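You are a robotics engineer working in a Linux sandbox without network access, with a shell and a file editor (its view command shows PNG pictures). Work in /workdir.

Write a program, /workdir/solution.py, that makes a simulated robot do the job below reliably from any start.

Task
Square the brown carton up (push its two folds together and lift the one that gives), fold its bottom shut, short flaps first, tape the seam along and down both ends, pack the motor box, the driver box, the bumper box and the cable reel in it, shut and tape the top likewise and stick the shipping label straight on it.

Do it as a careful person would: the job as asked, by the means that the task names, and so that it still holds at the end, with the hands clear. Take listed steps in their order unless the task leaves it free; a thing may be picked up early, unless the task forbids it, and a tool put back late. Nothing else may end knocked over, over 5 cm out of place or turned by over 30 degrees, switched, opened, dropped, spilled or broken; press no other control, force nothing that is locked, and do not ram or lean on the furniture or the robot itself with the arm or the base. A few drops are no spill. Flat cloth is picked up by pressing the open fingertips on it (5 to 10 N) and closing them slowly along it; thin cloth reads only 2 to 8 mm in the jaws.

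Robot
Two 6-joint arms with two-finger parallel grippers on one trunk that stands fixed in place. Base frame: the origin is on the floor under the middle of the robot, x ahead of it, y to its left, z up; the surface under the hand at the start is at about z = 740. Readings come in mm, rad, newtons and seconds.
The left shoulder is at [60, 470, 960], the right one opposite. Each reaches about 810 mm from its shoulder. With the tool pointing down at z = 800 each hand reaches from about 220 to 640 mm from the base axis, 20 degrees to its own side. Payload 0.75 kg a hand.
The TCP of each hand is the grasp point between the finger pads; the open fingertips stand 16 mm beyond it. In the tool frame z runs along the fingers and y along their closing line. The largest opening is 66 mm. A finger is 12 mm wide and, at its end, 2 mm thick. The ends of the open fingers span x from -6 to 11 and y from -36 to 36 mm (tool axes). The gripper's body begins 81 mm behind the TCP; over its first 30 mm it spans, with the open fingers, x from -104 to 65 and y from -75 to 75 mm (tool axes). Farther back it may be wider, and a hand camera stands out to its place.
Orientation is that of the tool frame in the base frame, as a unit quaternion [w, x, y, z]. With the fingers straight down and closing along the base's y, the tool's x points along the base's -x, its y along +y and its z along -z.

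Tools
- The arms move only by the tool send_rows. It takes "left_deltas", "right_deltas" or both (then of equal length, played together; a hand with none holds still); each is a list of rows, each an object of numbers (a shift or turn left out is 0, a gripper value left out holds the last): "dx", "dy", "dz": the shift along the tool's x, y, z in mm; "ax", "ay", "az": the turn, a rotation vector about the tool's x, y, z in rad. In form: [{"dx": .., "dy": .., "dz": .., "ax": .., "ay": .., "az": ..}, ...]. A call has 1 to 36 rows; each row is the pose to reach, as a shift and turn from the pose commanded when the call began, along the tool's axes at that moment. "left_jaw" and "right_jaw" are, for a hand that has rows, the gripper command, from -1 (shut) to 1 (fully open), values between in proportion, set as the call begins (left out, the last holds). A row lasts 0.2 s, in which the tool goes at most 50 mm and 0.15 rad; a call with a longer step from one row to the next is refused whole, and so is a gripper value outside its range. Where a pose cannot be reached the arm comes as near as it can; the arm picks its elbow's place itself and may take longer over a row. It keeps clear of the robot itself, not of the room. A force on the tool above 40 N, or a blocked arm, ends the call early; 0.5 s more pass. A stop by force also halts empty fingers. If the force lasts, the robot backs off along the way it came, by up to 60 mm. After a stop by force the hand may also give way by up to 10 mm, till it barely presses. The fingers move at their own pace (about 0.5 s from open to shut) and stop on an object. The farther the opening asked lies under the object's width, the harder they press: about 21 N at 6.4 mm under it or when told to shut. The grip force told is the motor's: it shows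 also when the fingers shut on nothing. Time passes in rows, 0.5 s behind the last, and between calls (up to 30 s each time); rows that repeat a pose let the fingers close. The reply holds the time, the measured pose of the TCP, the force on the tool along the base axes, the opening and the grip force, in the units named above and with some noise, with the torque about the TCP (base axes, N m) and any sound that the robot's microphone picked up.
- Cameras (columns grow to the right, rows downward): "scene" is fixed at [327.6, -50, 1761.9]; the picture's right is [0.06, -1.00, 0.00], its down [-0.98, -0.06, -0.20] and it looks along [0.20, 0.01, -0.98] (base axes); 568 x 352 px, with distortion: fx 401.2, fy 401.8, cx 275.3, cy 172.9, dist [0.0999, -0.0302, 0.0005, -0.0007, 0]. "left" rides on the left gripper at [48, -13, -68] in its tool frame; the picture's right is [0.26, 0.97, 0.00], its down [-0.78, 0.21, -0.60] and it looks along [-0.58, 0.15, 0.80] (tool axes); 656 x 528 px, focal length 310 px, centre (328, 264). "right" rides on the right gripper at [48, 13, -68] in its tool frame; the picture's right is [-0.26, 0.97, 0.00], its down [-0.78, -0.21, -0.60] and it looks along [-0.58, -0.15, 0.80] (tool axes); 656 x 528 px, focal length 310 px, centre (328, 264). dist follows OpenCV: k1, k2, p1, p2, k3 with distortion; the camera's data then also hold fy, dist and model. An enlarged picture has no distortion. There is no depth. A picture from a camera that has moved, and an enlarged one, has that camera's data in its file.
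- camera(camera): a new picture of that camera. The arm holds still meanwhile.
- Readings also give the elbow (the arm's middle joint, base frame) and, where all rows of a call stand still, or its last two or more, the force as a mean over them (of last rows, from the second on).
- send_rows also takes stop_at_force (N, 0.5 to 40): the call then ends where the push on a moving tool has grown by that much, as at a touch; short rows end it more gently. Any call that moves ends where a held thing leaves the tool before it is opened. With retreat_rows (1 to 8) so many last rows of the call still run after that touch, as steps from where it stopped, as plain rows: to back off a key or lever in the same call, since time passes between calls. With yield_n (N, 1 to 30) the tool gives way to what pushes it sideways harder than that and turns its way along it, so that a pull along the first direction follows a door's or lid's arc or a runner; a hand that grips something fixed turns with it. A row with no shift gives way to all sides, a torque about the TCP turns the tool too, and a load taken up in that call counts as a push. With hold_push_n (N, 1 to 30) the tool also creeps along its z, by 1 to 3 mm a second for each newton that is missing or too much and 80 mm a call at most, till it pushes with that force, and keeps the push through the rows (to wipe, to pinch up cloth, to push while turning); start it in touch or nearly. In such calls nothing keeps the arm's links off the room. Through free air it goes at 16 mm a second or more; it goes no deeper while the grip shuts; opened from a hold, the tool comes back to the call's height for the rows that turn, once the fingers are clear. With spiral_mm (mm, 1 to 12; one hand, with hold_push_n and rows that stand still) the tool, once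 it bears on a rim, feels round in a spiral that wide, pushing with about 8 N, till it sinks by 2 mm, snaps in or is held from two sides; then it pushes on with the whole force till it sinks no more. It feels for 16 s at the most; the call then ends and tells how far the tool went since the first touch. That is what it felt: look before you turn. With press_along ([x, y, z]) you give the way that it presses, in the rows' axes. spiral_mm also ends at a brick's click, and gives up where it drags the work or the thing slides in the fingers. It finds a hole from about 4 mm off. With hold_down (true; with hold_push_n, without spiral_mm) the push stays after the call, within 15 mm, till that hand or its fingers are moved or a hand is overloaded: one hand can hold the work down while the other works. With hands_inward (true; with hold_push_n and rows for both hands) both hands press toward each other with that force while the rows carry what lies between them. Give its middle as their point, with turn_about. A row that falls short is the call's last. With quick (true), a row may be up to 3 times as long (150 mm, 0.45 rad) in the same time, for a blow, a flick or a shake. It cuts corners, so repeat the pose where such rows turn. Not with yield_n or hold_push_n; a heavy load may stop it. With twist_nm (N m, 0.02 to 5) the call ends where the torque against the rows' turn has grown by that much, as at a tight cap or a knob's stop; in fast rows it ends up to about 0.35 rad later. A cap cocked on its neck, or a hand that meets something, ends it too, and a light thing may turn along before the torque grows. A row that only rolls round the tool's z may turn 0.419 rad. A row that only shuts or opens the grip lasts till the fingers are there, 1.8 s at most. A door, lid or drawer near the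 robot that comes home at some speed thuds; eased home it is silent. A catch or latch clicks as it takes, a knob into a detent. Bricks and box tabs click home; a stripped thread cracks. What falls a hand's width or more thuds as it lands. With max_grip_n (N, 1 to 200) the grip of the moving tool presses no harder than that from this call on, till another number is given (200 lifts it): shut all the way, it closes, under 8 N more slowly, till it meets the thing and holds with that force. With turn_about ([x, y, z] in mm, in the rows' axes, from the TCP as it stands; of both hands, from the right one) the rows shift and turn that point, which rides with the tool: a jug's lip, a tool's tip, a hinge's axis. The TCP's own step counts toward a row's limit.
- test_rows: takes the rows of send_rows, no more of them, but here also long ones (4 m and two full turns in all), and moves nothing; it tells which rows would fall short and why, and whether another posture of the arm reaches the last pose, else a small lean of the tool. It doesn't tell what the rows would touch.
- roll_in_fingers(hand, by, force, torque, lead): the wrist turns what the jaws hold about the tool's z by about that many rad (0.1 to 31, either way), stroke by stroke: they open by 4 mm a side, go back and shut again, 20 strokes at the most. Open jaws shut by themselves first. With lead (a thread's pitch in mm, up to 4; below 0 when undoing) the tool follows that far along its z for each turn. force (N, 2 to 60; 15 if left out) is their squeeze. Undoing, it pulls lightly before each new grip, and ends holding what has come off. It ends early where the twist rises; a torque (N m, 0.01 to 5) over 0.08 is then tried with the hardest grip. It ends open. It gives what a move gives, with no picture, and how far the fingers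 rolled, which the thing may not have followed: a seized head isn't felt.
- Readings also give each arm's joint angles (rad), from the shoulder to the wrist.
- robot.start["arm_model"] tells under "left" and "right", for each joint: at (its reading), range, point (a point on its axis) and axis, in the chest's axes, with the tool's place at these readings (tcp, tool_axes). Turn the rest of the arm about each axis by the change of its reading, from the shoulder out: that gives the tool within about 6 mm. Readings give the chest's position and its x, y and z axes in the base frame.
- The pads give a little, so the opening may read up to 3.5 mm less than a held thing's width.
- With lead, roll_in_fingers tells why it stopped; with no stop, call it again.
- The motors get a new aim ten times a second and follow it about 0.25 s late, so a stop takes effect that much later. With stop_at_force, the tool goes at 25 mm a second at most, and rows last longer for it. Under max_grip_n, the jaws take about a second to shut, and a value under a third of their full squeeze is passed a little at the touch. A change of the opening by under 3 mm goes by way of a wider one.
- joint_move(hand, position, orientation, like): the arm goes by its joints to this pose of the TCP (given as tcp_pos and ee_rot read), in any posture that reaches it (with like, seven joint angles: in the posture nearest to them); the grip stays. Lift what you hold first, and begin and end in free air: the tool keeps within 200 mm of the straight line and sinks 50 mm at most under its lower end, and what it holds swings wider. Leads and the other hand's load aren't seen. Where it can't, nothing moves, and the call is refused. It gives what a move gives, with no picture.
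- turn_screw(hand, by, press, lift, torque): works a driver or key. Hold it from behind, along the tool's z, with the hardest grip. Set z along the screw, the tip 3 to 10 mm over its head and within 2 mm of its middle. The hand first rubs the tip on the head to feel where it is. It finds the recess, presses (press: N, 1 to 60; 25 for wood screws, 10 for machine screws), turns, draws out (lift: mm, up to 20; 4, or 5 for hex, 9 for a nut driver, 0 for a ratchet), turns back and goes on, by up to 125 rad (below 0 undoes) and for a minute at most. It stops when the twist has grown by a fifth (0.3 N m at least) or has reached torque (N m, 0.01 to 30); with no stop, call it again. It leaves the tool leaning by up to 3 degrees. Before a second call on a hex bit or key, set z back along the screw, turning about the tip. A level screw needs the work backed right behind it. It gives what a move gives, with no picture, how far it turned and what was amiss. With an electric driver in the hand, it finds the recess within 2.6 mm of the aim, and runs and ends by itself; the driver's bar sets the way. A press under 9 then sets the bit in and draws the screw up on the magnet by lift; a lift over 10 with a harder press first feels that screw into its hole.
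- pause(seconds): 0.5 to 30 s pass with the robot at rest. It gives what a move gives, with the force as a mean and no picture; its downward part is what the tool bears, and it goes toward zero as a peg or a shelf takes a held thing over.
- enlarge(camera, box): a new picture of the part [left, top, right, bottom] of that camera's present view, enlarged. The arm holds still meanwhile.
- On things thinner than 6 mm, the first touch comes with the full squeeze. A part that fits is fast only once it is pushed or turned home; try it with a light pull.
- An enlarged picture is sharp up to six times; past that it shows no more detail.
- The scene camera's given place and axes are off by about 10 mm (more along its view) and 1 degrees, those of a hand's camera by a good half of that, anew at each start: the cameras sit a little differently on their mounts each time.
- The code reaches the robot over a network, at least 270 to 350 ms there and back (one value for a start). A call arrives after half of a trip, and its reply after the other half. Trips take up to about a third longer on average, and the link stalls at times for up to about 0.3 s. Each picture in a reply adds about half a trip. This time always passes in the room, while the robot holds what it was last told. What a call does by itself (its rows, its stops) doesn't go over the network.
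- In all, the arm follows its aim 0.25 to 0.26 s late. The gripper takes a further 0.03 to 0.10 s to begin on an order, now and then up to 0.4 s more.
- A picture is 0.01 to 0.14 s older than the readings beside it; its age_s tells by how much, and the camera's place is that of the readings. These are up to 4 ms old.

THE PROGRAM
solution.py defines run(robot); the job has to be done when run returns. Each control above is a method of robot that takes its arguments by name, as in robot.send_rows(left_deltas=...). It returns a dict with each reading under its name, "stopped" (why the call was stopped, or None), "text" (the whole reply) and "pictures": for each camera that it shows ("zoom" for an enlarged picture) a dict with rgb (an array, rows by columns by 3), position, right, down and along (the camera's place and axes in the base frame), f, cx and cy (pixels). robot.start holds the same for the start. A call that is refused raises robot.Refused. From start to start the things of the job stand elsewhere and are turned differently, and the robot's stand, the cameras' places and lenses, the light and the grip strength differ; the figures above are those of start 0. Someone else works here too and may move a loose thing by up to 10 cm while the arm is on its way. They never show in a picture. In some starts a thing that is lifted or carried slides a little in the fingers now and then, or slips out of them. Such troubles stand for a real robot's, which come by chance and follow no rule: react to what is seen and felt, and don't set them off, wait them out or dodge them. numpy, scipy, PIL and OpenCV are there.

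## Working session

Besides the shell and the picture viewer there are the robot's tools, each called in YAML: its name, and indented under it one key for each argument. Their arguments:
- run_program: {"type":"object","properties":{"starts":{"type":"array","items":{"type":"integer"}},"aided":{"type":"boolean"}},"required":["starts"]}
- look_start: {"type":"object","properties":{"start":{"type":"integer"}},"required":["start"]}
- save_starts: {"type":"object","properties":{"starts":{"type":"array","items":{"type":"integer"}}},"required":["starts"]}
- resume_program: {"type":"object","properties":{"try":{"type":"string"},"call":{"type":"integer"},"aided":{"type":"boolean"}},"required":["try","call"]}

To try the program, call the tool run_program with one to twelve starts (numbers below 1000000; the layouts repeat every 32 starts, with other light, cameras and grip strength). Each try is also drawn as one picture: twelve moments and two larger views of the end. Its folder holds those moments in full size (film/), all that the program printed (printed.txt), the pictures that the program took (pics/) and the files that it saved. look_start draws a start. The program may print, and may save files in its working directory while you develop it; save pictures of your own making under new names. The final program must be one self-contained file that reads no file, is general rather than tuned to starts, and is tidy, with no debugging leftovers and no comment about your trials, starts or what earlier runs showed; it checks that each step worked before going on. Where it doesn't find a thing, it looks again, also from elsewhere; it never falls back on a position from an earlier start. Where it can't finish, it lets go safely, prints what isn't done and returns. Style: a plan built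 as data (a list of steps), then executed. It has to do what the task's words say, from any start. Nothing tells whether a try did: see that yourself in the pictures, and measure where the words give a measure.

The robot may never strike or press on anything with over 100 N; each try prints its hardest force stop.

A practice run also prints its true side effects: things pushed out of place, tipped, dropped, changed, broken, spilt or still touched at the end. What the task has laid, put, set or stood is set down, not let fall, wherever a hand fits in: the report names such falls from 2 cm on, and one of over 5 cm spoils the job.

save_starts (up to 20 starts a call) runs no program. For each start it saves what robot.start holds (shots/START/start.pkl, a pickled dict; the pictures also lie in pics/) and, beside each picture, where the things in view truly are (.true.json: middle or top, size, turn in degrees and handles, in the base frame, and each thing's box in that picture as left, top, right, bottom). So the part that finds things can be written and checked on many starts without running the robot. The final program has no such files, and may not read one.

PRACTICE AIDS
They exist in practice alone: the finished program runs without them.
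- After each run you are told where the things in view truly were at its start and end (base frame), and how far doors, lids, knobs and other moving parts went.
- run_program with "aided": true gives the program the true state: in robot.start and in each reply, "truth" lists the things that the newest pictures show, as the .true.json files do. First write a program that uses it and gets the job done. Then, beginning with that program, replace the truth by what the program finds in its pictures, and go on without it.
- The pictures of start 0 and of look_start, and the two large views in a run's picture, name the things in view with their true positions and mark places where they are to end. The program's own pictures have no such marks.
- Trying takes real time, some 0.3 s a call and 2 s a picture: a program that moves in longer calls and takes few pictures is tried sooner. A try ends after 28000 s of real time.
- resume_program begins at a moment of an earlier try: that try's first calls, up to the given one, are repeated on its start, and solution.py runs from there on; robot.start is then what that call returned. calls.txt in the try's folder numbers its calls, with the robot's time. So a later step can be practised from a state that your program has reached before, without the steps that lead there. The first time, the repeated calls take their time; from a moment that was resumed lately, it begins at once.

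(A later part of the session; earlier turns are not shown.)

run_program:
  starts: [1029,1032,1034,1044,1048,1049,1050,1051,1053,1055,1026,1054]

```text
start 1029: the program ran to its end; ended at 1175 s after 458 calls; force stops 0; side effects: none; picture: runs/090_start1029/film.png
truly, at the start (base frame, mm): brown carton middle [347.0, -153.0, 742.0], turned -76.0 degrees; motor box middle [419.0, 31.0, 759.0], turned -95.0 degrees; brown carton inside top [306.0, -163.0, 818.0], turned -76.0 degrees; driver box middle [330.0, 297.0, 751.0], turned -77.0 degrees; bumper box middle [384.0, 185.0, 756.0], turned 125.0 degrees; cable reel middle [288.0, 116.0, 757.0], turned 158.0 degrees; shipping label middle [542.0, 85.0, 815.0], turned -79.0 degrees; brown carton left wall middle [339.0, -119.0, 748.0], turned to 2.0 degrees (shut 90.0, open 0.0); brown carton left bottom flap middle [259.0, -139.0, 748.0], turned to 0.0 degrees (shut 90.0, open 0.0); brown carton left top flap middle [419.0, -99.0, 748.0], turned to 0.0 degrees (shut 90.0, open 0.0); brown carton front bottom flap middle [264.0, -174.0, 742.0], turned to 0.0 degrees (shut 90.0, open 0.0); brown carton front top flap middle [431.0, -132.0, 742.0], turned to 0.0 degrees (shut 90.0, open 0.0); brown carton back wall middle [383.0, -298.0, 751.0], turned to 178.0 degrees (shut 90.0, open 0.0); label feeder middle [568.0, 90.0, 777.0], turned -79.0 degrees; brown carton back bottom flap middle [300.0, -319.0, 751.0], turned to 0.0 degrees (shut 90.0, open 0.0); brown carton back top flap middle [467.0, -278.0, 751.0], turned to 0.0 degrees (shut 90.0, open 0.0)
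truly, at the end (base frame, mm): brown carton middle [385.0, -184.0, 790.0], turned 135.0 degrees; shipping label middle [417.0, -148.0, 840.0], turned -135.0 degrees; red tape gun middle [443.0, -549.0, 769.0], turned -21.0 degrees
truly, parts that move: brown carton left wall turns from 90 (shut) to 0 (open) degrees: 2 at the start, 2 to 135 on the way, 87.5 at the end; brown carton left bottom flap turns from 90 (shut) to 0 (open) degrees: 0 at the start, 0 to 149.5 on the way, 89.7 at the end; brown carton left top flap turns from 90 (shut) to 0 (open) degrees: 0 at the start, -0.7 to 151.2 on the way, 91.3 at the end; brown carton front bottom flap turns from 90 (shut) to 0 (open) degrees: 0 at the start, -0.1 to 90.3 on the way, 90 at the end; brown carton front top flap turns from 90 (shut) to 0 (open) degrees: 0 at the start, 0 to 90.4 on the way, 90.3 at the end; brown carton back wall turns from 90 (shut) to 0 (open) degrees: 178 at the start, 45 to 178 on the way, 92.5 at the end; brown carton back bottom flap turns from 90 (shut) to 0 (open) degrees: 0 at the start, -3.2 to 90.3 on the way, 90 at the end; brown carton back top flap turns from 90 (shut) to 0 (open) degrees: 0 at the start, -0.7 to 90.4 on the way, 90.2 at the end
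Could not clear the way: the motor box is not where it should be
Could not pack the motor box: a move was stopped: stopped in row 8 (left hand): the held thing left the tool; the commanded pose is now the measured one
Done.

start 1032: the program ran to its end; ended at 968 s after 382 calls; force stops 0; side effects: none; picture: runs/090_start1032/film.png
truly, at the start (base frame, mm): motor box middle [452.0, 315.0, 759.0], turned 30.0 degrees; brown carton inside top [455.0, -96.0, 818.0], turned -122.0 degrees; driver box middle [400.0, 147.0, 751.0], turned -37.0 degrees; bumper box middle [491.0, 193.0, 756.0], turned 97.0 degrees; cable reel middle [627.0, 238.0, 757.0], turned 167.0 degrees; shipping label middle [572.0, 119.0, 815.0], turned -88.0 degrees; brown carton back bottom flap middle [338.0, -200.0, 751.0], turned to 0.0 degrees (shut 90.0, open 0.0); brown carton front bottom flap middle [418.0, -73.0, 742.0], turned to 0.0 degrees (shut 90.0, open 0.0); brown carton left bottom flap middle [440.0, -45.0, 748.0], turned to 0.0 degrees (shut 90.0, open 0.0); brown carton back wall middle [411.0, -246.0, 751.0], turned to 178.0 degrees (shut 90.0, open 0.0); brown carton left wall middle [509.0, -89.0, 748.0], turned to 2.0 degrees (shut 90.0, open 0.0); brown carton back top flap middle [485.0, -291.0, 751.0], turned to 0.0 degrees (shut 90.0, open 0.0); brown carton front top flap middle [564.0, -164.0, 742.0], turned to 0.0 degrees (shut 90.0, open 0.0); brown carton left top flap middle [579.0, -132.0, 748.0], turned to 0.0 degrees (shut 90.0, open 0.0); red tape gun middle [511.0, -405.0, 769.0], turned 11.0 degrees
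truly, at the end (base frame, mm): brown carton middle [404.0, -175.0, 790.0], turned 139.0 degrees; shipping label middle [433.0, -137.0, 840.0], turned -132.0 degrees
truly, parts that move: brown carton back bottom flap turns from 90 (shut) to 0 (open) degrees: 0 at the start, -4.7 to 90.3 on the way, 90 at the end; brown carton front bottom flap turns from 90 (shut) to 0 (open) degrees: 0 at the start, -0.1 to 90.3 on the way, 90 at the end; brown carton left bottom flap turns from 90 (shut) to 0 (open) degrees: 0 at the start, 0 to 150 on the way, 89.7 at the end; brown carton back wall turns from 90 (shut) to 0 (open) degrees: 178 at the start, 45 to 178 on the way, 92 at the end; brown carton left wall turns from 90 (shut) to 0 (open) degrees: 2 at the start, 2 to 135 on the way, 88 at the end; brown carton back top flap turns from 90 (shut) to 0 (open) degrees: 0 at the start, -0.1 to 90.3 on the way, 90.2 at the end; brown carton front top flap turns from 90 (shut) to 0 (open) degrees: 0 at the start, 0 to 90.3 on the way, 90.2 at the end; brown carton left top flap turns from 90 (shut) to 0 (open) degrees: 0 at the start, 0 to 147.9 on the way, 89.9 at the end
Done.

start 1034: the program ran to its end; ended at 1016 s after 404 calls; force stops 0; side effects: none; picture: runs/090_start1034/film.png
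truly, at the start (base frame, mm): brown carton middle [470.0, -125.0, 742.0], turned -90.0 degrees; motor box middle [311.0, 81.0, 759.0], turned -171.0 degrees; brown carton inside top [428.0, -125.0, 818.0], turned -90.0 degrees; driver box middle [320.0, 238.0, 751.0], turned 98.0 degrees; bumper box middle [414.0, 36.0, 756.0], turned -30.0 degrees; cable reel middle [467.0, 207.0, 757.0], turned -19.0 degrees; shipping label middle [600.0, 100.0, 815.0], turned -90.0 degrees; brown carton left bottom flap middle [388.0, -90.0, 748.0], turned to 0.0 degrees (shut 90.0, open 0.0); brown carton front bottom flap middle [384.0, -125.0, 742.0], turned to 0.0 degrees (shut 90.0, open 0.0); brown carton back bottom flap middle [384.0, -275.0, 751.0], turned to 0.0 degrees (shut 90.0, open 0.0); brown carton left wall middle [470.0, -90.0, 748.0], turned to 2.0 degrees (shut 90.0, open 0.0); brown carton back wall middle [470.0, -275.0, 751.0], turned to 178.0 degrees (shut 90.0, open 0.0); brown carton left top flap middle [552.0, -90.0, 748.0], turned to 0.0 degrees (shut 90.0, open 0.0); brown carton front top flap middle [556.0, -125.0, 742.0], turned to 0.0 degrees (shut 90.0, open 0.0); brown carton back top flap middle [556.0, -275.0, 751.0], turned to 0.0 degrees (shut 90.0, open 0.0); label feeder middle [626.0, 100.0, 777.0], turned -90.0 degrees
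truly, at the end (base frame, mm): brown carton middle [402.0, -170.0, 790.0], turned 136.0 degrees; shipping label middle [436.0, -132.0, 840.0], turned -134.0 degrees; red tape gun middle [507.0, -511.0, 769.0], turned 5.0 degrees
truly, parts that move: brown carton left bottom flap turns from 90 (shut) to 0 (open) degrees: 0 at the start, 0 to 149.3 on the way, 89.7 at the end; brown carton front bottom flap turns from 90 (shut) to 0 (open) degrees: 0 at the start, -0.1 to 90.3 on the way, 90 at the end; brown carton back bottom flap turns from 90 (shut) to 0 (open) degrees: 0 at the start, -2.6 to 90.3 on the way, 90 at the end; brown carton left wall turns from 90 (shut) to 0 (open) degrees: 2 at the start, 2 to 135 on the way, 88.6 at the end; brown carton back wall turns from 90 (shut) to 0 (open) degrees: 178 at the start, 45 to 178 on the way, 91.4 at the end; brown carton left top flap turns from 90 (shut) to 0 (open) degrees: 0 at the start, -1.2 to 152.1 on the way, 90 at the end; brown carton front top flap turns from 90 (shut) to 0 (open) degrees: 0 at the start, 0 to 90.4 on the way, 90.3 at the end; brown carton back top flap turns from 90 (shut) to 0 (open) degrees: 0 at the start, -0.4 to 90.4 on the way, 90.2 at the end
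Done.

start 1044: the program ran to its end; ended at 348 s after 149 calls; force stops 0; side effects: none; picture: runs/090_start1044/film.png
truly, at the start (base frame, mm): brown carton middle [484.0, -126.0, 742.0], turned -96.0 degrees; motor box middle [304.0, -25.0, 759.0], turned -155.0 degrees; brown carton inside top [442.0, -122.0, 818.0], turned -96.0 degrees; driver box middle [316.0, 115.0, 751.0], turned -16.0 degrees; bumper box middle [424.0, 240.0, 756.0], turned 80.0 degrees; cable reel middle [428.0, 93.0, 757.0], turned -180.0 degrees; shipping label middle [578.0, 196.0, 815.0], turned -124.0 degrees; brown carton back bottom flap middle [381.0, -266.0, 751.0], turned to 0.0 degrees (shut 90.0, open 0.0); brown carton front bottom flap middle [398.0, -117.0, 742.0], turned to 0.0 degrees (shut 90.0, open 0.0); brown carton back wall middle [467.0, -275.0, 751.0], turned to 178.0 degrees (shut 90.0, open 0.0); brown carton left bottom flap middle [406.0, -82.0, 748.0], turned to 0.0 degrees (shut 90.0, open 0.0); brown carton left wall middle [488.0, -91.0, 748.0], turned to 2.0 degrees (shut 90.0, open 0.0); label feeder middle [599.0, 181.0, 777.0], turned -124.0 degrees; brown carton back top flap middle [553.0, -285.0, 751.0], turned to 0.0 degrees (shut 90.0, open 0.0); brown carton front top flap middle [570.0, -136.0, 742.0], turned to 0.0 degrees (shut 90.0, open 0.0); brown carton left top flap middle [570.0, -100.0, 748.0], turned to 0.0 degrees (shut 90.0, open 0.0)
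truly, at the end (base frame, mm): brown carton middle [353.0, -265.0, 742.0], turned -89.0 degrees; motor box middle [304.0, -25.0, 759.0], turned -155.0 degrees; brown carton inside top [311.0, -266.0, 818.0], turned -89.0 degrees; driver box middle [316.0, 115.0, 751.0], turned -16.0 degrees; bumper box middle [424.0, 240.0, 756.0], turned 80.0 degrees; cable reel middle [428.0, 93.0, 757.0], turned -180.0 degrees; shipping label middle [578.0, 196.0, 815.0], turned -124.0 degrees; brown carton right bottom flap middle [275.0, -452.0, 744.0], turned to 0.0 degrees (shut 90.0, open 0.0); brown carton back bottom flap middle [270.0, -417.0, 751.0], turned to 0.0 degrees (shut 90.0, open 0.0); red tape gun middle [430.0, -594.0, 769.0], turned 9.0 degrees; brown carton back wall middle [357.0, -415.0, 751.0], turned to 178.0 degrees (shut 90.0, open 0.0); brown carton back top flap middle [443.0, -413.0, 751.0], turned to 0.0 degrees (shut 90.0, open 0.0)
truly, parts that move: brown carton back bottom flap turns from 90 (shut) to 0 (open) degrees: 0 at the start, 0 to 0 on the way, 0 at the end; brown carton front bottom flap turns from 90 (shut) to 0 (open) degrees: 0 at the start, 0 to 0.1 on the way, 0 at the end; brown carton back wall turns from 90 (shut) to 0 (open) degrees: 178 at the start, 178 to 178 on the way, 178 at the end; brown carton left bottom flap turns from 90 (shut) to 0 (open) degrees: 0 at the start, 0 to 0.4 on the way, 0.4 at the end; brown carton left wall turns from 90 (shut) to 0 (open) degrees: 2 at the start, 2 to 2 on the way, 2 at the end; brown carton back top flap turns from 90 (shut) to 0 (open) degrees: 0 at the start, 0 to 0 on the way, 0 at the end; brown carton front top flap turns from 90 (shut) to 0 (open) degrees: 0 at the start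, 0 to 0 on the way, 0 at the end; brown carton left top flap turns from 90 (shut) to 0 (open) degrees: 0 at the start, 0 to 0 on the way, 0 at the end
Could not draw the flat carton into reach: a move was stopped: out of reach, approached as far as the arm can: row 21
Could not draw the flat carton into reach: a move was stopped: out of reach, approached as far as the arm can: row 5
Could not draw the flat carton into reach: a move was stopped: out of reach, approached as far as the arm can: row 3
Could not draw the flat carton into reach: a move was stopped: out of reach, approached as far as the arm can: row 3
Could not draw the flat carton into reach: a move was stopped: out of reach, approached as far as the arm can: row 2
Could not draw the flat carton into reach: a move was stopped: out of reach, approached as far as the arm can: row 2
Could not draw the flat carton into reach: a move was stopped: out of reach, approached as far as the arm can: row 2
Not done: draw the flat carton into reach; square the carton up; stand it bottom up; fold one short bottom flap; fold the other short bottom flap; fold the long bottom flaps; tape the bottom; leave the tape gun in its place; turn the carton over; pack the motor box; pack the driver box; pack the bumper box; pack the cable reel; fold one short top flap; fold the other short top flap; fold the long top flaps; tape the top; take the label; stick the label on; take the hands away and look the carton over; leave the tape gun in its place again

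start 1048: the program ran to its end; ended at 1020 s after 405 calls; force stops 0; side effects: none; picture: runs/090_start1048/film.png
truly, at the start (base frame, mm): brown carton middle [470.0, -175.0, 742.0], turned -90.0 degrees; motor box middle [575.0, 163.0, 759.0], turned -173.0 degrees; brown carton inside top [428.0, -175.0, 818.0], turned -90.0 degrees; driver box middle [362.0, 61.0, 751.0], turned 76.0 degrees; bumper box middle [448.0, 79.0, 756.0], turned -112.0 degrees; cable reel middle [461.0, 174.0, 757.0], turned -75.0 degrees; shipping label middle [600.0, 50.0, 815.0], turned -90.0 degrees; brown carton front bottom flap middle [384.0, -175.0, 742.0], turned to 0.0 degrees (shut 90.0, open 0.0); brown carton left bottom flap middle [388.0, -140.0, 748.0], turned to 0.0 degrees (shut 90.0, open 0.0); brown carton back bottom flap middle [384.0, -325.0, 751.0], turned to 0.0 degrees (shut 90.0, open 0.0); brown carton left wall middle [470.0, -140.0, 748.0], turned to 2.0 degrees (shut 90.0, open 0.0); brown carton back wall middle [470.0, -325.0, 751.0], turned to 178.0 degrees (shut 90.0, open 0.0); brown carton left top flap middle [552.0, -140.0, 748.0], turned to 0.0 degrees (shut 90.0, open 0.0); brown carton front top flap middle [556.0, -175.0, 742.0], turned to 0.0 degrees (shut 90.0, open 0.0); brown carton back top flap middle [556.0, -325.0, 751.0], turned to 0.0 degrees (shut 90.0, open 0.0); red tape gun middle [504.0, -563.0, 769.0], turned 5.0 degrees
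truly, at the end (base frame, mm): brown carton middle [395.0, -169.0, 790.0], turned 127.0 degrees; shipping label middle [443.0, -135.0, 840.0], turned -141.0 degrees; red tape gun middle [504.0, -563.0, 769.0], turned 5.0 degrees
truly, parts that move: brown carton front bottom flap turns from 90 (shut) to 0 (open) degrees: 0 at the start, -0.1 to 90.4 on the way, 90 at the end; brown carton left bottom flap turns from 90 (shut) to 0 (open) degrees: 0 at the start, 0 to 150.3 on the way, 89.7 at the end; brown carton back bottom flap turns from 90 (shut) to 0 (open) degrees: 0 at the start, -4 to 90.4 on the way, 90 at the end; brown carton left wall turns from 90 (shut) to 0 (open) degrees: 2 at the start, 2 to 135 on the way, 87.8 at the end; brown carton back wall turns from 90 (shut) to 0 (open) degrees: 178 at the start, 45 to 178 on the way, 92.2 at the end; brown carton left top flap turns from 90 (shut) to 0 (open) degrees: 0 at the start, -1.6 to 156 on the way, 92.5 at the end; brown carton front top flap turns from 90 (shut) to 0 (open) degrees: 0 at the start, -0.3 to 90.4 on the way, 90.3 at the end; brown carton back top flap turns from 90 (shut) to 0 (open) degrees: 0 at the start, -1.5 to 90.4 on the way, 90.2 at the end
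Done.

start 1049: the program ran to its end; ended at 1042 s after 411 calls; force stops 0; side effects: none; picture: runs/090_start1049/film.png
truly, at the start (base frame, mm): brown carton middle [420.0, -69.0, 742.0], turned -80.0 degrees; motor box middle [340.0, 265.0, 759.0], turned -125.0 degrees; brown carton inside top [378.0, -76.0, 818.0], turned -80.0 degrees; driver box middle [461.0, 223.0, 751.0], turned 178.0 degrees; bumper box middle [315.0, 155.0, 756.0], turned -128.0 degrees; cable reel middle [454.0, 126.0, 757.0], turned 24.0 degrees; shipping label middle [572.0, 126.0, 815.0], turned -88.0 degrees; label feeder middle [598.0, 127.0, 777.0], turned -88.0 degrees; brown carton left bottom flap middle [333.0, -48.0, 748.0], turned to 0.0 degrees (shut 90.0, open 0.0); brown carton front bottom flap middle [335.0, -83.0, 742.0], turned to 0.0 degrees (shut 90.0, open 0.0); brown carton back bottom flap middle [360.0, -231.0, 751.0], turned to 0.0 degrees (shut 90.0, open 0.0); brown carton left wall middle [414.0, -34.0, 748.0], turned to 2.0 degrees (shut 90.0, open 0.0); brown carton back wall middle [445.0, -217.0, 751.0], turned to 178.0 degrees (shut 90.0, open 0.0); brown carton left top flap middle [495.0, -20.0, 748.0], turned to 0.0 degrees (shut 90.0, open 0.0); brown carton front top flap middle [505.0, -54.0, 742.0], turned to 0.0 degrees (shut 90.0, open 0.0); brown carton back top flap middle [530.0, -202.0, 751.0], turned to 0.0 degrees (shut 90.0, open 0.0)
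truly, at the end (base frame, mm): brown carton middle [394.0, -183.0, 790.0], turned 140.0 degrees; shipping label middle [426.0, -144.0, 840.0], turned -131.0 degrees; red tape gun middle [485.0, -506.0, 769.0], turned 28.0 degrees
truly, parts that move: brown carton left bottom flap turns from 90 (shut) to 0 (open) degrees: 0 at the start, 0 to 150.5 on the way, 89.7 at the end; brown carton front bottom flap turns from 90 (shut) to 0 (open) degrees: 0 at the start, -0.1 to 90.4 on the way, 90 at the end; brown carton back bottom flap turns from 90 (shut) to 0 (open) degrees: 0 at the start, -3.8 to 90.4 on the way, 90 at the end; brown carton left wall turns from 90 (shut) to 0 (open) degrees: 2 at the start, 2 to 135 on the way, 87.7 at the end; brown carton back wall turns from 90 (shut) to 0 (open) degrees: 178 at the start, 45 to 178 on the way, 92.3 at the end; brown carton left top flap turns from 90 (shut) to 0 (open) degrees: 0 at the start, -1.1 to 150.4 on the way, 90.3 at the end; brown carton front top flap turns from 90 (shut) to 0 (open) degrees: 0 at the start, -0.7 to 90.4 on the way, 90.2 at the end; brown carton back top flap turns from 90 (shut) to 0 (open) degrees: 0 at the start, -2.1 to 90.4 on the way, 90.2 at the end
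Done.

start 1050: the program ran to its end; ended at 994 s after 403 calls; force stops 0; side effects: none; picture: runs/090_start1050/film.png
truly, at the start (base frame, mm): brown carton middle [470.0, -75.0, 742.0], turned -90.0 degrees; motor box middle [344.0, 121.0, 759.0], turned 34.0 degrees; brown carton inside top [428.0, -75.0, 818.0], turned -90.0 degrees; driver box middle [546.0, 274.0, 751.0], turned -87.0 degrees; bumper box middle [496.0, 115.0, 756.0], turned -67.0 degrees; cable reel middle [364.0, 305.0, 757.0], turned 94.0 degrees; shipping label middle [600.0, 150.0, 815.0], turned -90.0 degrees; brown carton front bottom flap middle [384.0, -75.0, 742.0], turned to 0.0 degrees (shut 90.0, open 0.0); brown carton left bottom flap middle [388.0, -40.0, 748.0], turned to 0.0 degrees (shut 90.0, open 0.0); brown carton back bottom flap middle [384.0, -225.0, 751.0], turned to 0.0 degrees (shut 90.0, open 0.0); brown carton left wall middle [470.0, -40.0, 748.0], turned to 2.0 degrees (shut 90.0, open 0.0); brown carton back wall middle [470.0, -225.0, 751.0], turned to 178.0 degrees (shut 90.0, open 0.0); brown carton left top flap middle [552.0, -40.0, 748.0], turned to 0.0 degrees (shut 90.0, open 0.0); brown carton front top flap middle [556.0, -75.0, 742.0], turned to 0.0 degrees (shut 90.0, open 0.0); brown carton back top flap middle [556.0, -225.0, 751.0], turned to 0.0 degrees (shut 90.0, open 0.0); label feeder middle [626.0, 150.0, 777.0], turned -90.0 degrees
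truly, at the end (base frame, mm): brown carton middle [394.0, -187.0, 790.0], turned 139.0 degrees; shipping label middle [427.0, -148.0, 840.0], turned -131.0 degrees; red tape gun middle [509.0, -464.0, 769.0], turned 5.0 degrees
truly, parts that move: brown carton front bottom flap turns from 90 (shut) to 0 (open) degrees: 0 at the start, -0.1 to 90.4 on the way, 90 at the end; brown carton left bottom flap turns from 90 (shut) to 0 (open) degrees: 0 at the start, 0 to 152 on the way, 89.7 at the end; brown carton back bottom flap turns from 90 (shut) to 0 (open) degrees: 0 at the start, -3 to 90.4 on the way, 90 at the end; brown carton left wall turns from 90 (shut) to 0 (open) degrees: 2 at the start, 2 to 135 on the way, 87.6 at the end; brown carton back wall turns from 90 (shut) to 0 (open) degrees: 178 at the start, 45 to 178 on the way, 92.4 at the end; brown carton left top flap turns from 90 (shut) to 0 (open) degrees: 0 at the start, -2.3 to 152 on the way, 91.1 at the end; brown carton front top flap turns from 90 (shut) to 0 (open) degrees: 0 at the start, -1.1 to 90.4 on the way, 90.3 at the end; brown carton back top flap turns from 90 (shut) to 0 (open) degrees: 0 at the start, -2.1 to 90.4 on the way, 90.3 at the end
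Done.

start 1051: the program ran to its end; ended at 1182 s after 464 calls; force stops 1, the hardest at 47 N; side effects: none; picture: runs/090_start1051/film.png
truly, at the start (base frame, mm): brown carton middle [460.0, -107.0, 742.0], turned -138.0 degrees; motor box middle [409.0, 134.0, 759.0], turned 89.0 degrees; brown carton inside top [432.0, -75.0, 818.0], turned -138.0 degrees; driver box middle [314.0, 160.0, 751.0], turned 47.0 degrees; bumper box middle [431.0, 352.0, 756.0], turned -178.0 degrees; cable reel middle [438.0, 270.0, 757.0], turned -98.0 degrees; shipping label middle [540.0, 183.0, 815.0], turned -76.0 degrees; brown carton front bottom flap middle [402.0, -42.0, 742.0], turned to 0.0 degrees (shut 90.0, open 0.0); brown carton back bottom flap middle [290.0, -142.0, 751.0], turned to 0.0 degrees (shut 90.0, open 0.0); brown carton left bottom flap middle [431.0, -22.0, 748.0], turned to 0.0 degrees (shut 90.0, open 0.0); brown carton back wall middle [348.0, -206.0, 751.0], turned to 178.0 degrees (shut 90.0, open 0.0); brown carton left wall middle [486.0, -83.0, 748.0], turned to 2.0 degrees (shut 90.0, open 0.0); brown carton right wall middle [321.0, -230.0, 744.0], turned to 2.0 degrees (shut 90.0, open 0.0); label feeder middle [565.0, 189.0, 777.0], turned -76.0 degrees; brown carton front top flap middle [517.0, -171.0, 742.0], turned to 0.0 degrees (shut 90.0, open 0.0); brown carton left top flap middle [541.0, -145.0, 748.0], turned to 0.0 degrees (shut 90.0, open 0.0)
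truly, at the end (base frame, mm): brown carton middle [388.0, -175.0, 790.0], turned 137.0 degrees; shipping label middle [419.0, -135.0, 840.0], turned -133.0 degrees
truly, parts that move: brown carton front bottom flap turns from 90 (shut) to 0 (open) degrees: 0 at the start, -0.1 to 90.4 on the way, 90 at the end; brown carton back bottom flap turns from 90 (shut) to 0 (open) degrees: 0 at the start, -2.8 to 90.4 on the way, 90 at the end; brown carton left bottom flap turns from 90 (shut) to 0 (open) degrees: 0 at the start, 0 to 154.4 on the way, 89.7 at the end; brown carton back wall turns from 90 (shut) to 0 (open) degrees: 178 at the start, 45 to 178 on the way, 92.6 at the end; brown carton left wall turns from 90 (shut) to 0 (open) degrees: 2 at the start, 2 to 135 on the way, 87.4 at the end; brown carton right wall turns from 90 (shut) to 0 (open) degrees: 2 at the start, 2 to 135 on the way, 87.4 at the end; brown carton front top flap turns from 90 (shut) to 0 (open) degrees: 0 at the start, -0.6 to 90.4 on the way, 90.3 at the end; brown carton left top flap turns from 90 (shut) to 0 (open) degrees: 0 at the start, -1.3 to 154.6 on the way, 91.3 at the end
Could not pack the driver box: a move was stopped: stopped in row 6 (left hand): the force on the tool passed its limit at 47 N (the readings are from after the stop); the commanded pose is now the measured one
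Done.

start 1053: the program ran to its end; ended at 998 s after 396 calls; force stops 0; side effects: none; picture: runs/090_start1053/film.png
truly, at the start (base frame, mm): brown carton middle [483.0, -10.0, 742.0], turned -94.0 degrees; motor box middle [337.0, 227.0, 759.0], turned 97.0 degrees; brown carton inside top [441.0, -7.0, 818.0], turned -94.0 degrees; driver box middle [491.0, 183.0, 751.0], turned -126.0 degrees; bumper box middle [366.0, 334.0, 756.0], turned -94.0 degrees; cable reel middle [494.0, 327.0, 757.0], turned 54.0 degrees; shipping label middle [598.0, 235.0, 815.0], turned -94.0 degrees; brown carton front bottom flap middle [396.0, -3.0, 742.0], turned to 0.0 degrees (shut 90.0, open 0.0); brown carton left bottom flap middle [403.0, 32.0, 748.0], turned to 0.0 degrees (shut 90.0, open 0.0); brown carton back bottom flap middle [385.0, -153.0, 751.0], turned to 0.0 degrees (shut 90.0, open 0.0); label feeder middle [624.0, 233.0, 777.0], turned -94.0 degrees; brown carton left wall middle [485.0, 25.0, 748.0], turned to 2.0 degrees (shut 90.0, open 0.0); brown carton back wall middle [471.0, -159.0, 751.0], turned to 178.0 degrees (shut 90.0, open 0.0); brown carton left top flap middle [567.0, 19.0, 748.0], turned to 0.0 degrees (shut 90.0, open 0.0); brown carton front top flap middle [569.0, -17.0, 742.0], turned to 0.0 degrees (shut 90.0, open 0.0); brown carton back top flap middle [557.0, -166.0, 751.0], turned to 0.0 degrees (shut 90.0, open 0.0)
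truly, at the end (base frame, mm): brown carton middle [394.0, -179.0, 790.0], turned 136.0 degrees; shipping label middle [426.0, -144.0, 840.0], turned -135.0 degrees; red tape gun middle [496.0, -457.0, 769.0], turned 6.0 degrees
truly, parts that move: brown carton front bottom flap turns from 90 (shut) to 0 (open) degrees: 0 at the start, -0.1 to 90.4 on the way, 90 at the end; brown carton left bottom flap turns from 90 (shut) to 0 (open) degrees: 0 at the start, 0 to 151.1 on the way, 89.7 at the end; brown carton back bottom flap turns from 90 (shut) to 0 (open) degrees: 0 at the start, -4.7 to 90.4 on the way, 90 at the end; brown carton left wall turns from 90 (shut) to 0 (open) degrees: 2 at the start, 2 to 135 on the way, 87.4 at the end; brown carton back wall turns from 90 (shut) to 0 (open) degrees: 178 at the start, 45 to 178 on the way, 92.6 at the end; brown carton left top flap turns from 90 (shut) to 0 (open) degrees: 0 at the start, -0.6 to 152 on the way, 91 at the end; brown carton front top flap turns from 90 (shut) to 0 (open) degrees: 0 at the start, -0.7 to 90.4 on the way, 90.3 at the end; brown carton back top flap turns from 90 (shut) to 0 (open) degrees: 0 at the start, -1.5 to 90.4 on the way, 90.2 at the end
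Done.

start 1055: the program ran to its end; ended at 1178 s after 480 calls; force stops 0; side effects: none; picture: runs/090_start1055/film.png
truly, at the start (base frame, mm): motor box middle [325.0, 112.0, 759.0], turned -70.0 degrees; brown carton inside top [439.0, -161.0, 818.0], turned -91.0 degrees; driver box middle [402.0, 216.0, 751.0], turned 63.0 degrees; bumper box middle [454.0, 41.0, 756.0], turned 111.0 degrees; cable reel middle [529.0, 166.0, 757.0], turned -28.0 degrees; shipping label middle [550.0, 50.0, 815.0], turned -90.0 degrees; brown carton left bottom flap middle [400.0, -125.0, 748.0], turned to 0.0 degrees (shut 90.0, open 0.0); brown carton front bottom flap middle [395.0, -160.0, 742.0], turned to 0.0 degrees (shut 90.0, open 0.0); brown carton left wall middle [482.0, -127.0, 748.0], turned to 2.0 degrees (shut 90.0, open 0.0); brown carton back bottom flap middle [392.0, -310.0, 751.0], turned to 0.0 degrees (shut 90.0, open 0.0); brown carton back wall middle [478.0, -312.0, 751.0], turned to 178.0 degrees (shut 90.0, open 0.0); brown carton left top flap middle [564.0, -128.0, 748.0], turned to 0.0 degrees (shut 90.0, open 0.0); brown carton front top flap middle [568.0, -164.0, 742.0], turned to 0.0 degrees (shut 90.0, open 0.0); brown carton back top flap middle [564.0, -314.0, 751.0], turned to 0.0 degrees (shut 90.0, open 0.0); label feeder middle [576.0, 50.0, 777.0], turned -90.0 degrees
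truly, at the end (base frame, mm): brown carton middle [394.0, -192.0, 790.0], turned 139.0 degrees; shipping label middle [424.0, -151.0, 840.0], turned -132.0 degrees; red tape gun middle [451.0, -562.0, 769.0], turned 6.0 degrees
truly, parts that move: brown carton left bottom flap turns from 90 (shut) to 0 (open) degrees: 0 at the start, 0 to 150 on the way, 89.7 at the end; brown carton front bottom flap turns from 90 (shut) to 0 (open) degrees: 0 at the start, -0.1 to 90.3 on the way, 90 at the end; brown carton left wall turns from 90 (shut) to 0 (open) degrees: 2 at the start, 2 to 135 on the way, 87.5 at the end; brown carton back bottom flap turns from 90 (shut) to 0 (open) degrees: 0 at the start, -3.7 to 90.3 on the way, 90 at the end; brown carton back wall turns from 90 (shut) to 0 (open) degrees: 178 at the start, 45 to 178 on the way, 92.5 at the end; brown carton left top flap turns from 90 (shut) to 0 (open) degrees: 0 at the start, -0.5 to 152.8 on the way, 92.3 at the end; brown carton front top flap turns from 90 (shut) to 0 (open) degrees: 0 at the start, -1.6 to 90.4 on the way, 90.3 at the end; brown carton back top flap turns from 90 (shut) to 0 (open) degrees: 0 at the start, -0.1 to 90.4 on the way, 90.2 at the end
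Could not pack the bumper box: the fingers have missed the bumper box
Could not pack the bumper box: the bumper box lay where the left hand could not take it
Done.

start 1026: the program ran to its end; ended at 1026 s after 412 calls; force stops 0; side effects: none; picture: runs/090_start1026/film.png
truly, at the start (base frame, mm): brown carton middle [411.0, -223.0, 742.0], turned -61.0 degrees; motor box middle [413.0, 206.0, 759.0], turned -50.0 degrees; brown carton inside top [374.0, -244.0, 818.0], turned -61.0 degrees; driver box middle [300.0, 109.0, 751.0], turned -112.0 degrees; bumper box middle [439.0, 39.0, 756.0], turned 113.0 degrees; cable reel middle [584.0, 179.0, 757.0], turned -144.0 degrees; shipping label middle [548.0, 19.0, 815.0], turned -91.0 degrees; brown carton left wall middle [393.0, -193.0, 748.0], turned to 2.0 degrees (shut 90.0, open 0.0); brown carton left bottom flap middle [322.0, -233.0, 748.0], turned to 0.0 degrees (shut 90.0, open 0.0); brown carton front bottom flap middle [335.0, -265.0, 742.0], turned to 0.0 degrees (shut 90.0, open 0.0); brown carton left top flap middle [465.0, -152.0, 748.0], turned to 0.0 degrees (shut 90.0, open 0.0); brown carton front top flap middle [486.0, -181.0, 742.0], turned to 0.0 degrees (shut 90.0, open 0.0); brown carton back wall middle [484.0, -354.0, 751.0], turned to 178.0 degrees (shut 90.0, open 0.0); brown carton back bottom flap middle [409.0, -396.0, 751.0], turned to 0.0 degrees (shut 90.0, open 0.0); brown carton back top flap middle [559.0, -312.0, 751.0], turned to 0.0 degrees (shut 90.0, open 0.0); label feeder middle [574.0, 19.0, 777.0], turned -91.0 degrees
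truly, at the end (base frame, mm): brown carton middle [392.0, -217.0, 790.0], turned 141.0 degrees; shipping label middle [421.0, -176.0, 840.0], turned -129.0 degrees; red tape gun middle [527.0, -559.0, 769.0], turned 0.0 degrees
truly, parts that move: brown carton left wall turns from 90 (shut) to 0 (open) degrees: 2 at the start, 2 to 135 on the way, 87.4 at the end; brown carton left bottom flap turns from 90 (shut) to 0 (open) degrees: 0 at the start, 0 to 150.4 on the way, 89.7 at the end; brown carton front bottom flap turns from 90 (shut) to 0 (open) degrees: 0 at the start, -0.1 to 90.3 on the way, 90 at the end; brown carton left top flap turns from 90 (shut) to 0 (open) degrees: 0 at the start, -1.1 to 149.9 on the way, 90.5 at the end; brown carton front top flap turns from 90 (shut) to 0 (open) degrees: 0 at the start, -0.4 to 90.4 on the way, 90.3 at the end; brown carton back wall turns from 90 (shut) to 0 (open) degrees: 178 at the start, 45 to 178 on the way, 92.6 at the end; brown carton back bottom flap turns from 90 (shut) to 0 (open) degrees: 0 at the start, -5 to 90.3 on the way, 90 at the end; brown carton back top flap turns from 90 (shut) to 0 (open) degrees: 0 at the start, -0.1 to 90.4 on the way, 90.2 at the end
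Done.

start 1054: the program ran to its end; ended at 1144 s after 452 calls; force stops 0; side effects: none; picture: runs/090_start1054/film.png
truly, at the start (base frame, mm): motor box middle [332.0, 109.0, 759.0], turned 68.0 degrees; brown carton inside top [401.0, -203.0, 818.0], turned -115.0 degrees; driver box middle [399.0, 235.0, 751.0], turned -21.0 degrees; bumper box middle [520.0, -25.0, 756.0], turned 12.0 degrees; cable reel middle [398.0, -20.0, 757.0], turned -132.0 degrees; shipping label middle [534.0, 116.0, 815.0], turned -76.0 degrees; brown carton left bottom flap middle [379.0, -154.0, 748.0], turned to 0.0 degrees (shut 90.0, open 0.0); brown carton front bottom flap middle [360.0, -184.0, 742.0], turned to 0.0 degrees (shut 90.0, open 0.0); brown carton left wall middle [454.0, -189.0, 748.0], turned to 2.0 degrees (shut 90.0, open 0.0); brown carton back bottom flap middle [297.0, -320.0, 751.0], turned to 0.0 degrees (shut 90.0, open 0.0); brown carton back wall middle [376.0, -356.0, 751.0], turned to 178.0 degrees (shut 90.0, open 0.0); brown carton left top flap middle [528.0, -223.0, 748.0], turned to 0.0 degrees (shut 90.0, open 0.0); brown carton front top flap middle [517.0, -257.0, 742.0], turned to 0.0 degrees (shut 90.0, open 0.0); brown carton back top flap middle [454.0, -393.0, 751.0], turned to 0.0 degrees (shut 90.0, open 0.0); label feeder middle [559.0, 122.0, 777.0], turned -76.0 degrees; red tape gun middle [506.0, -569.0, 769.0], turned 3.0 degrees
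truly, at the end (base frame, mm): brown carton middle [395.0, -167.0, 790.0], turned 134.0 degrees; shipping label middle [430.0, -127.0, 840.0], turned -135.0 degrees; red tape gun middle [506.0, -570.0, 769.0], turned 3.0 degrees
truly, parts that move: brown carton left bottom flap turns from 90 (shut) to 0 (open) degrees: 0 at the start, 0 to 149.6 on the way, 89.7 at the end; brown carton front bottom flap turns from 90 (shut) to 0 (open) degrees: 0 at the start, -0.1 to 90.3 on the way, 90 at the end; brown carton left wall turns from 90 (shut) to 0 (open) degrees: 2 at the start, 2 to 135 on the way, 87.5 at the end; brown carton back bottom flap turns from 90 (shut) to 0 (open) degrees: 0 at the start, -4.4 to 90.3 on the way, 90 at the end; brown carton back wall turns from 90 (shut) to 0 (open) degrees: 178 at the start, 45 to 178 on the way, 92.5 at the end; brown carton left top flap turns from 90 (shut) to 0 (open) degrees: 0 at the start, -1.1 to 150.9 on the way, 90.7 at the end; brown carton front top flap turns from 90 (shut) to 0 (open) degrees: 0 at the start, -1.8 to 90.4 on the way, 90.3 at the end; brown carton back top flap turns from 90 (shut) to 0 (open) degrees: 0 at the start, -2.2 to 90.4 on the way, 90.2 at the end
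Could not tape the bottom: a move was stopped: stopped in row 3 (right hand): the held thing left the tool; the commanded pose is now the measured one
Done.
```

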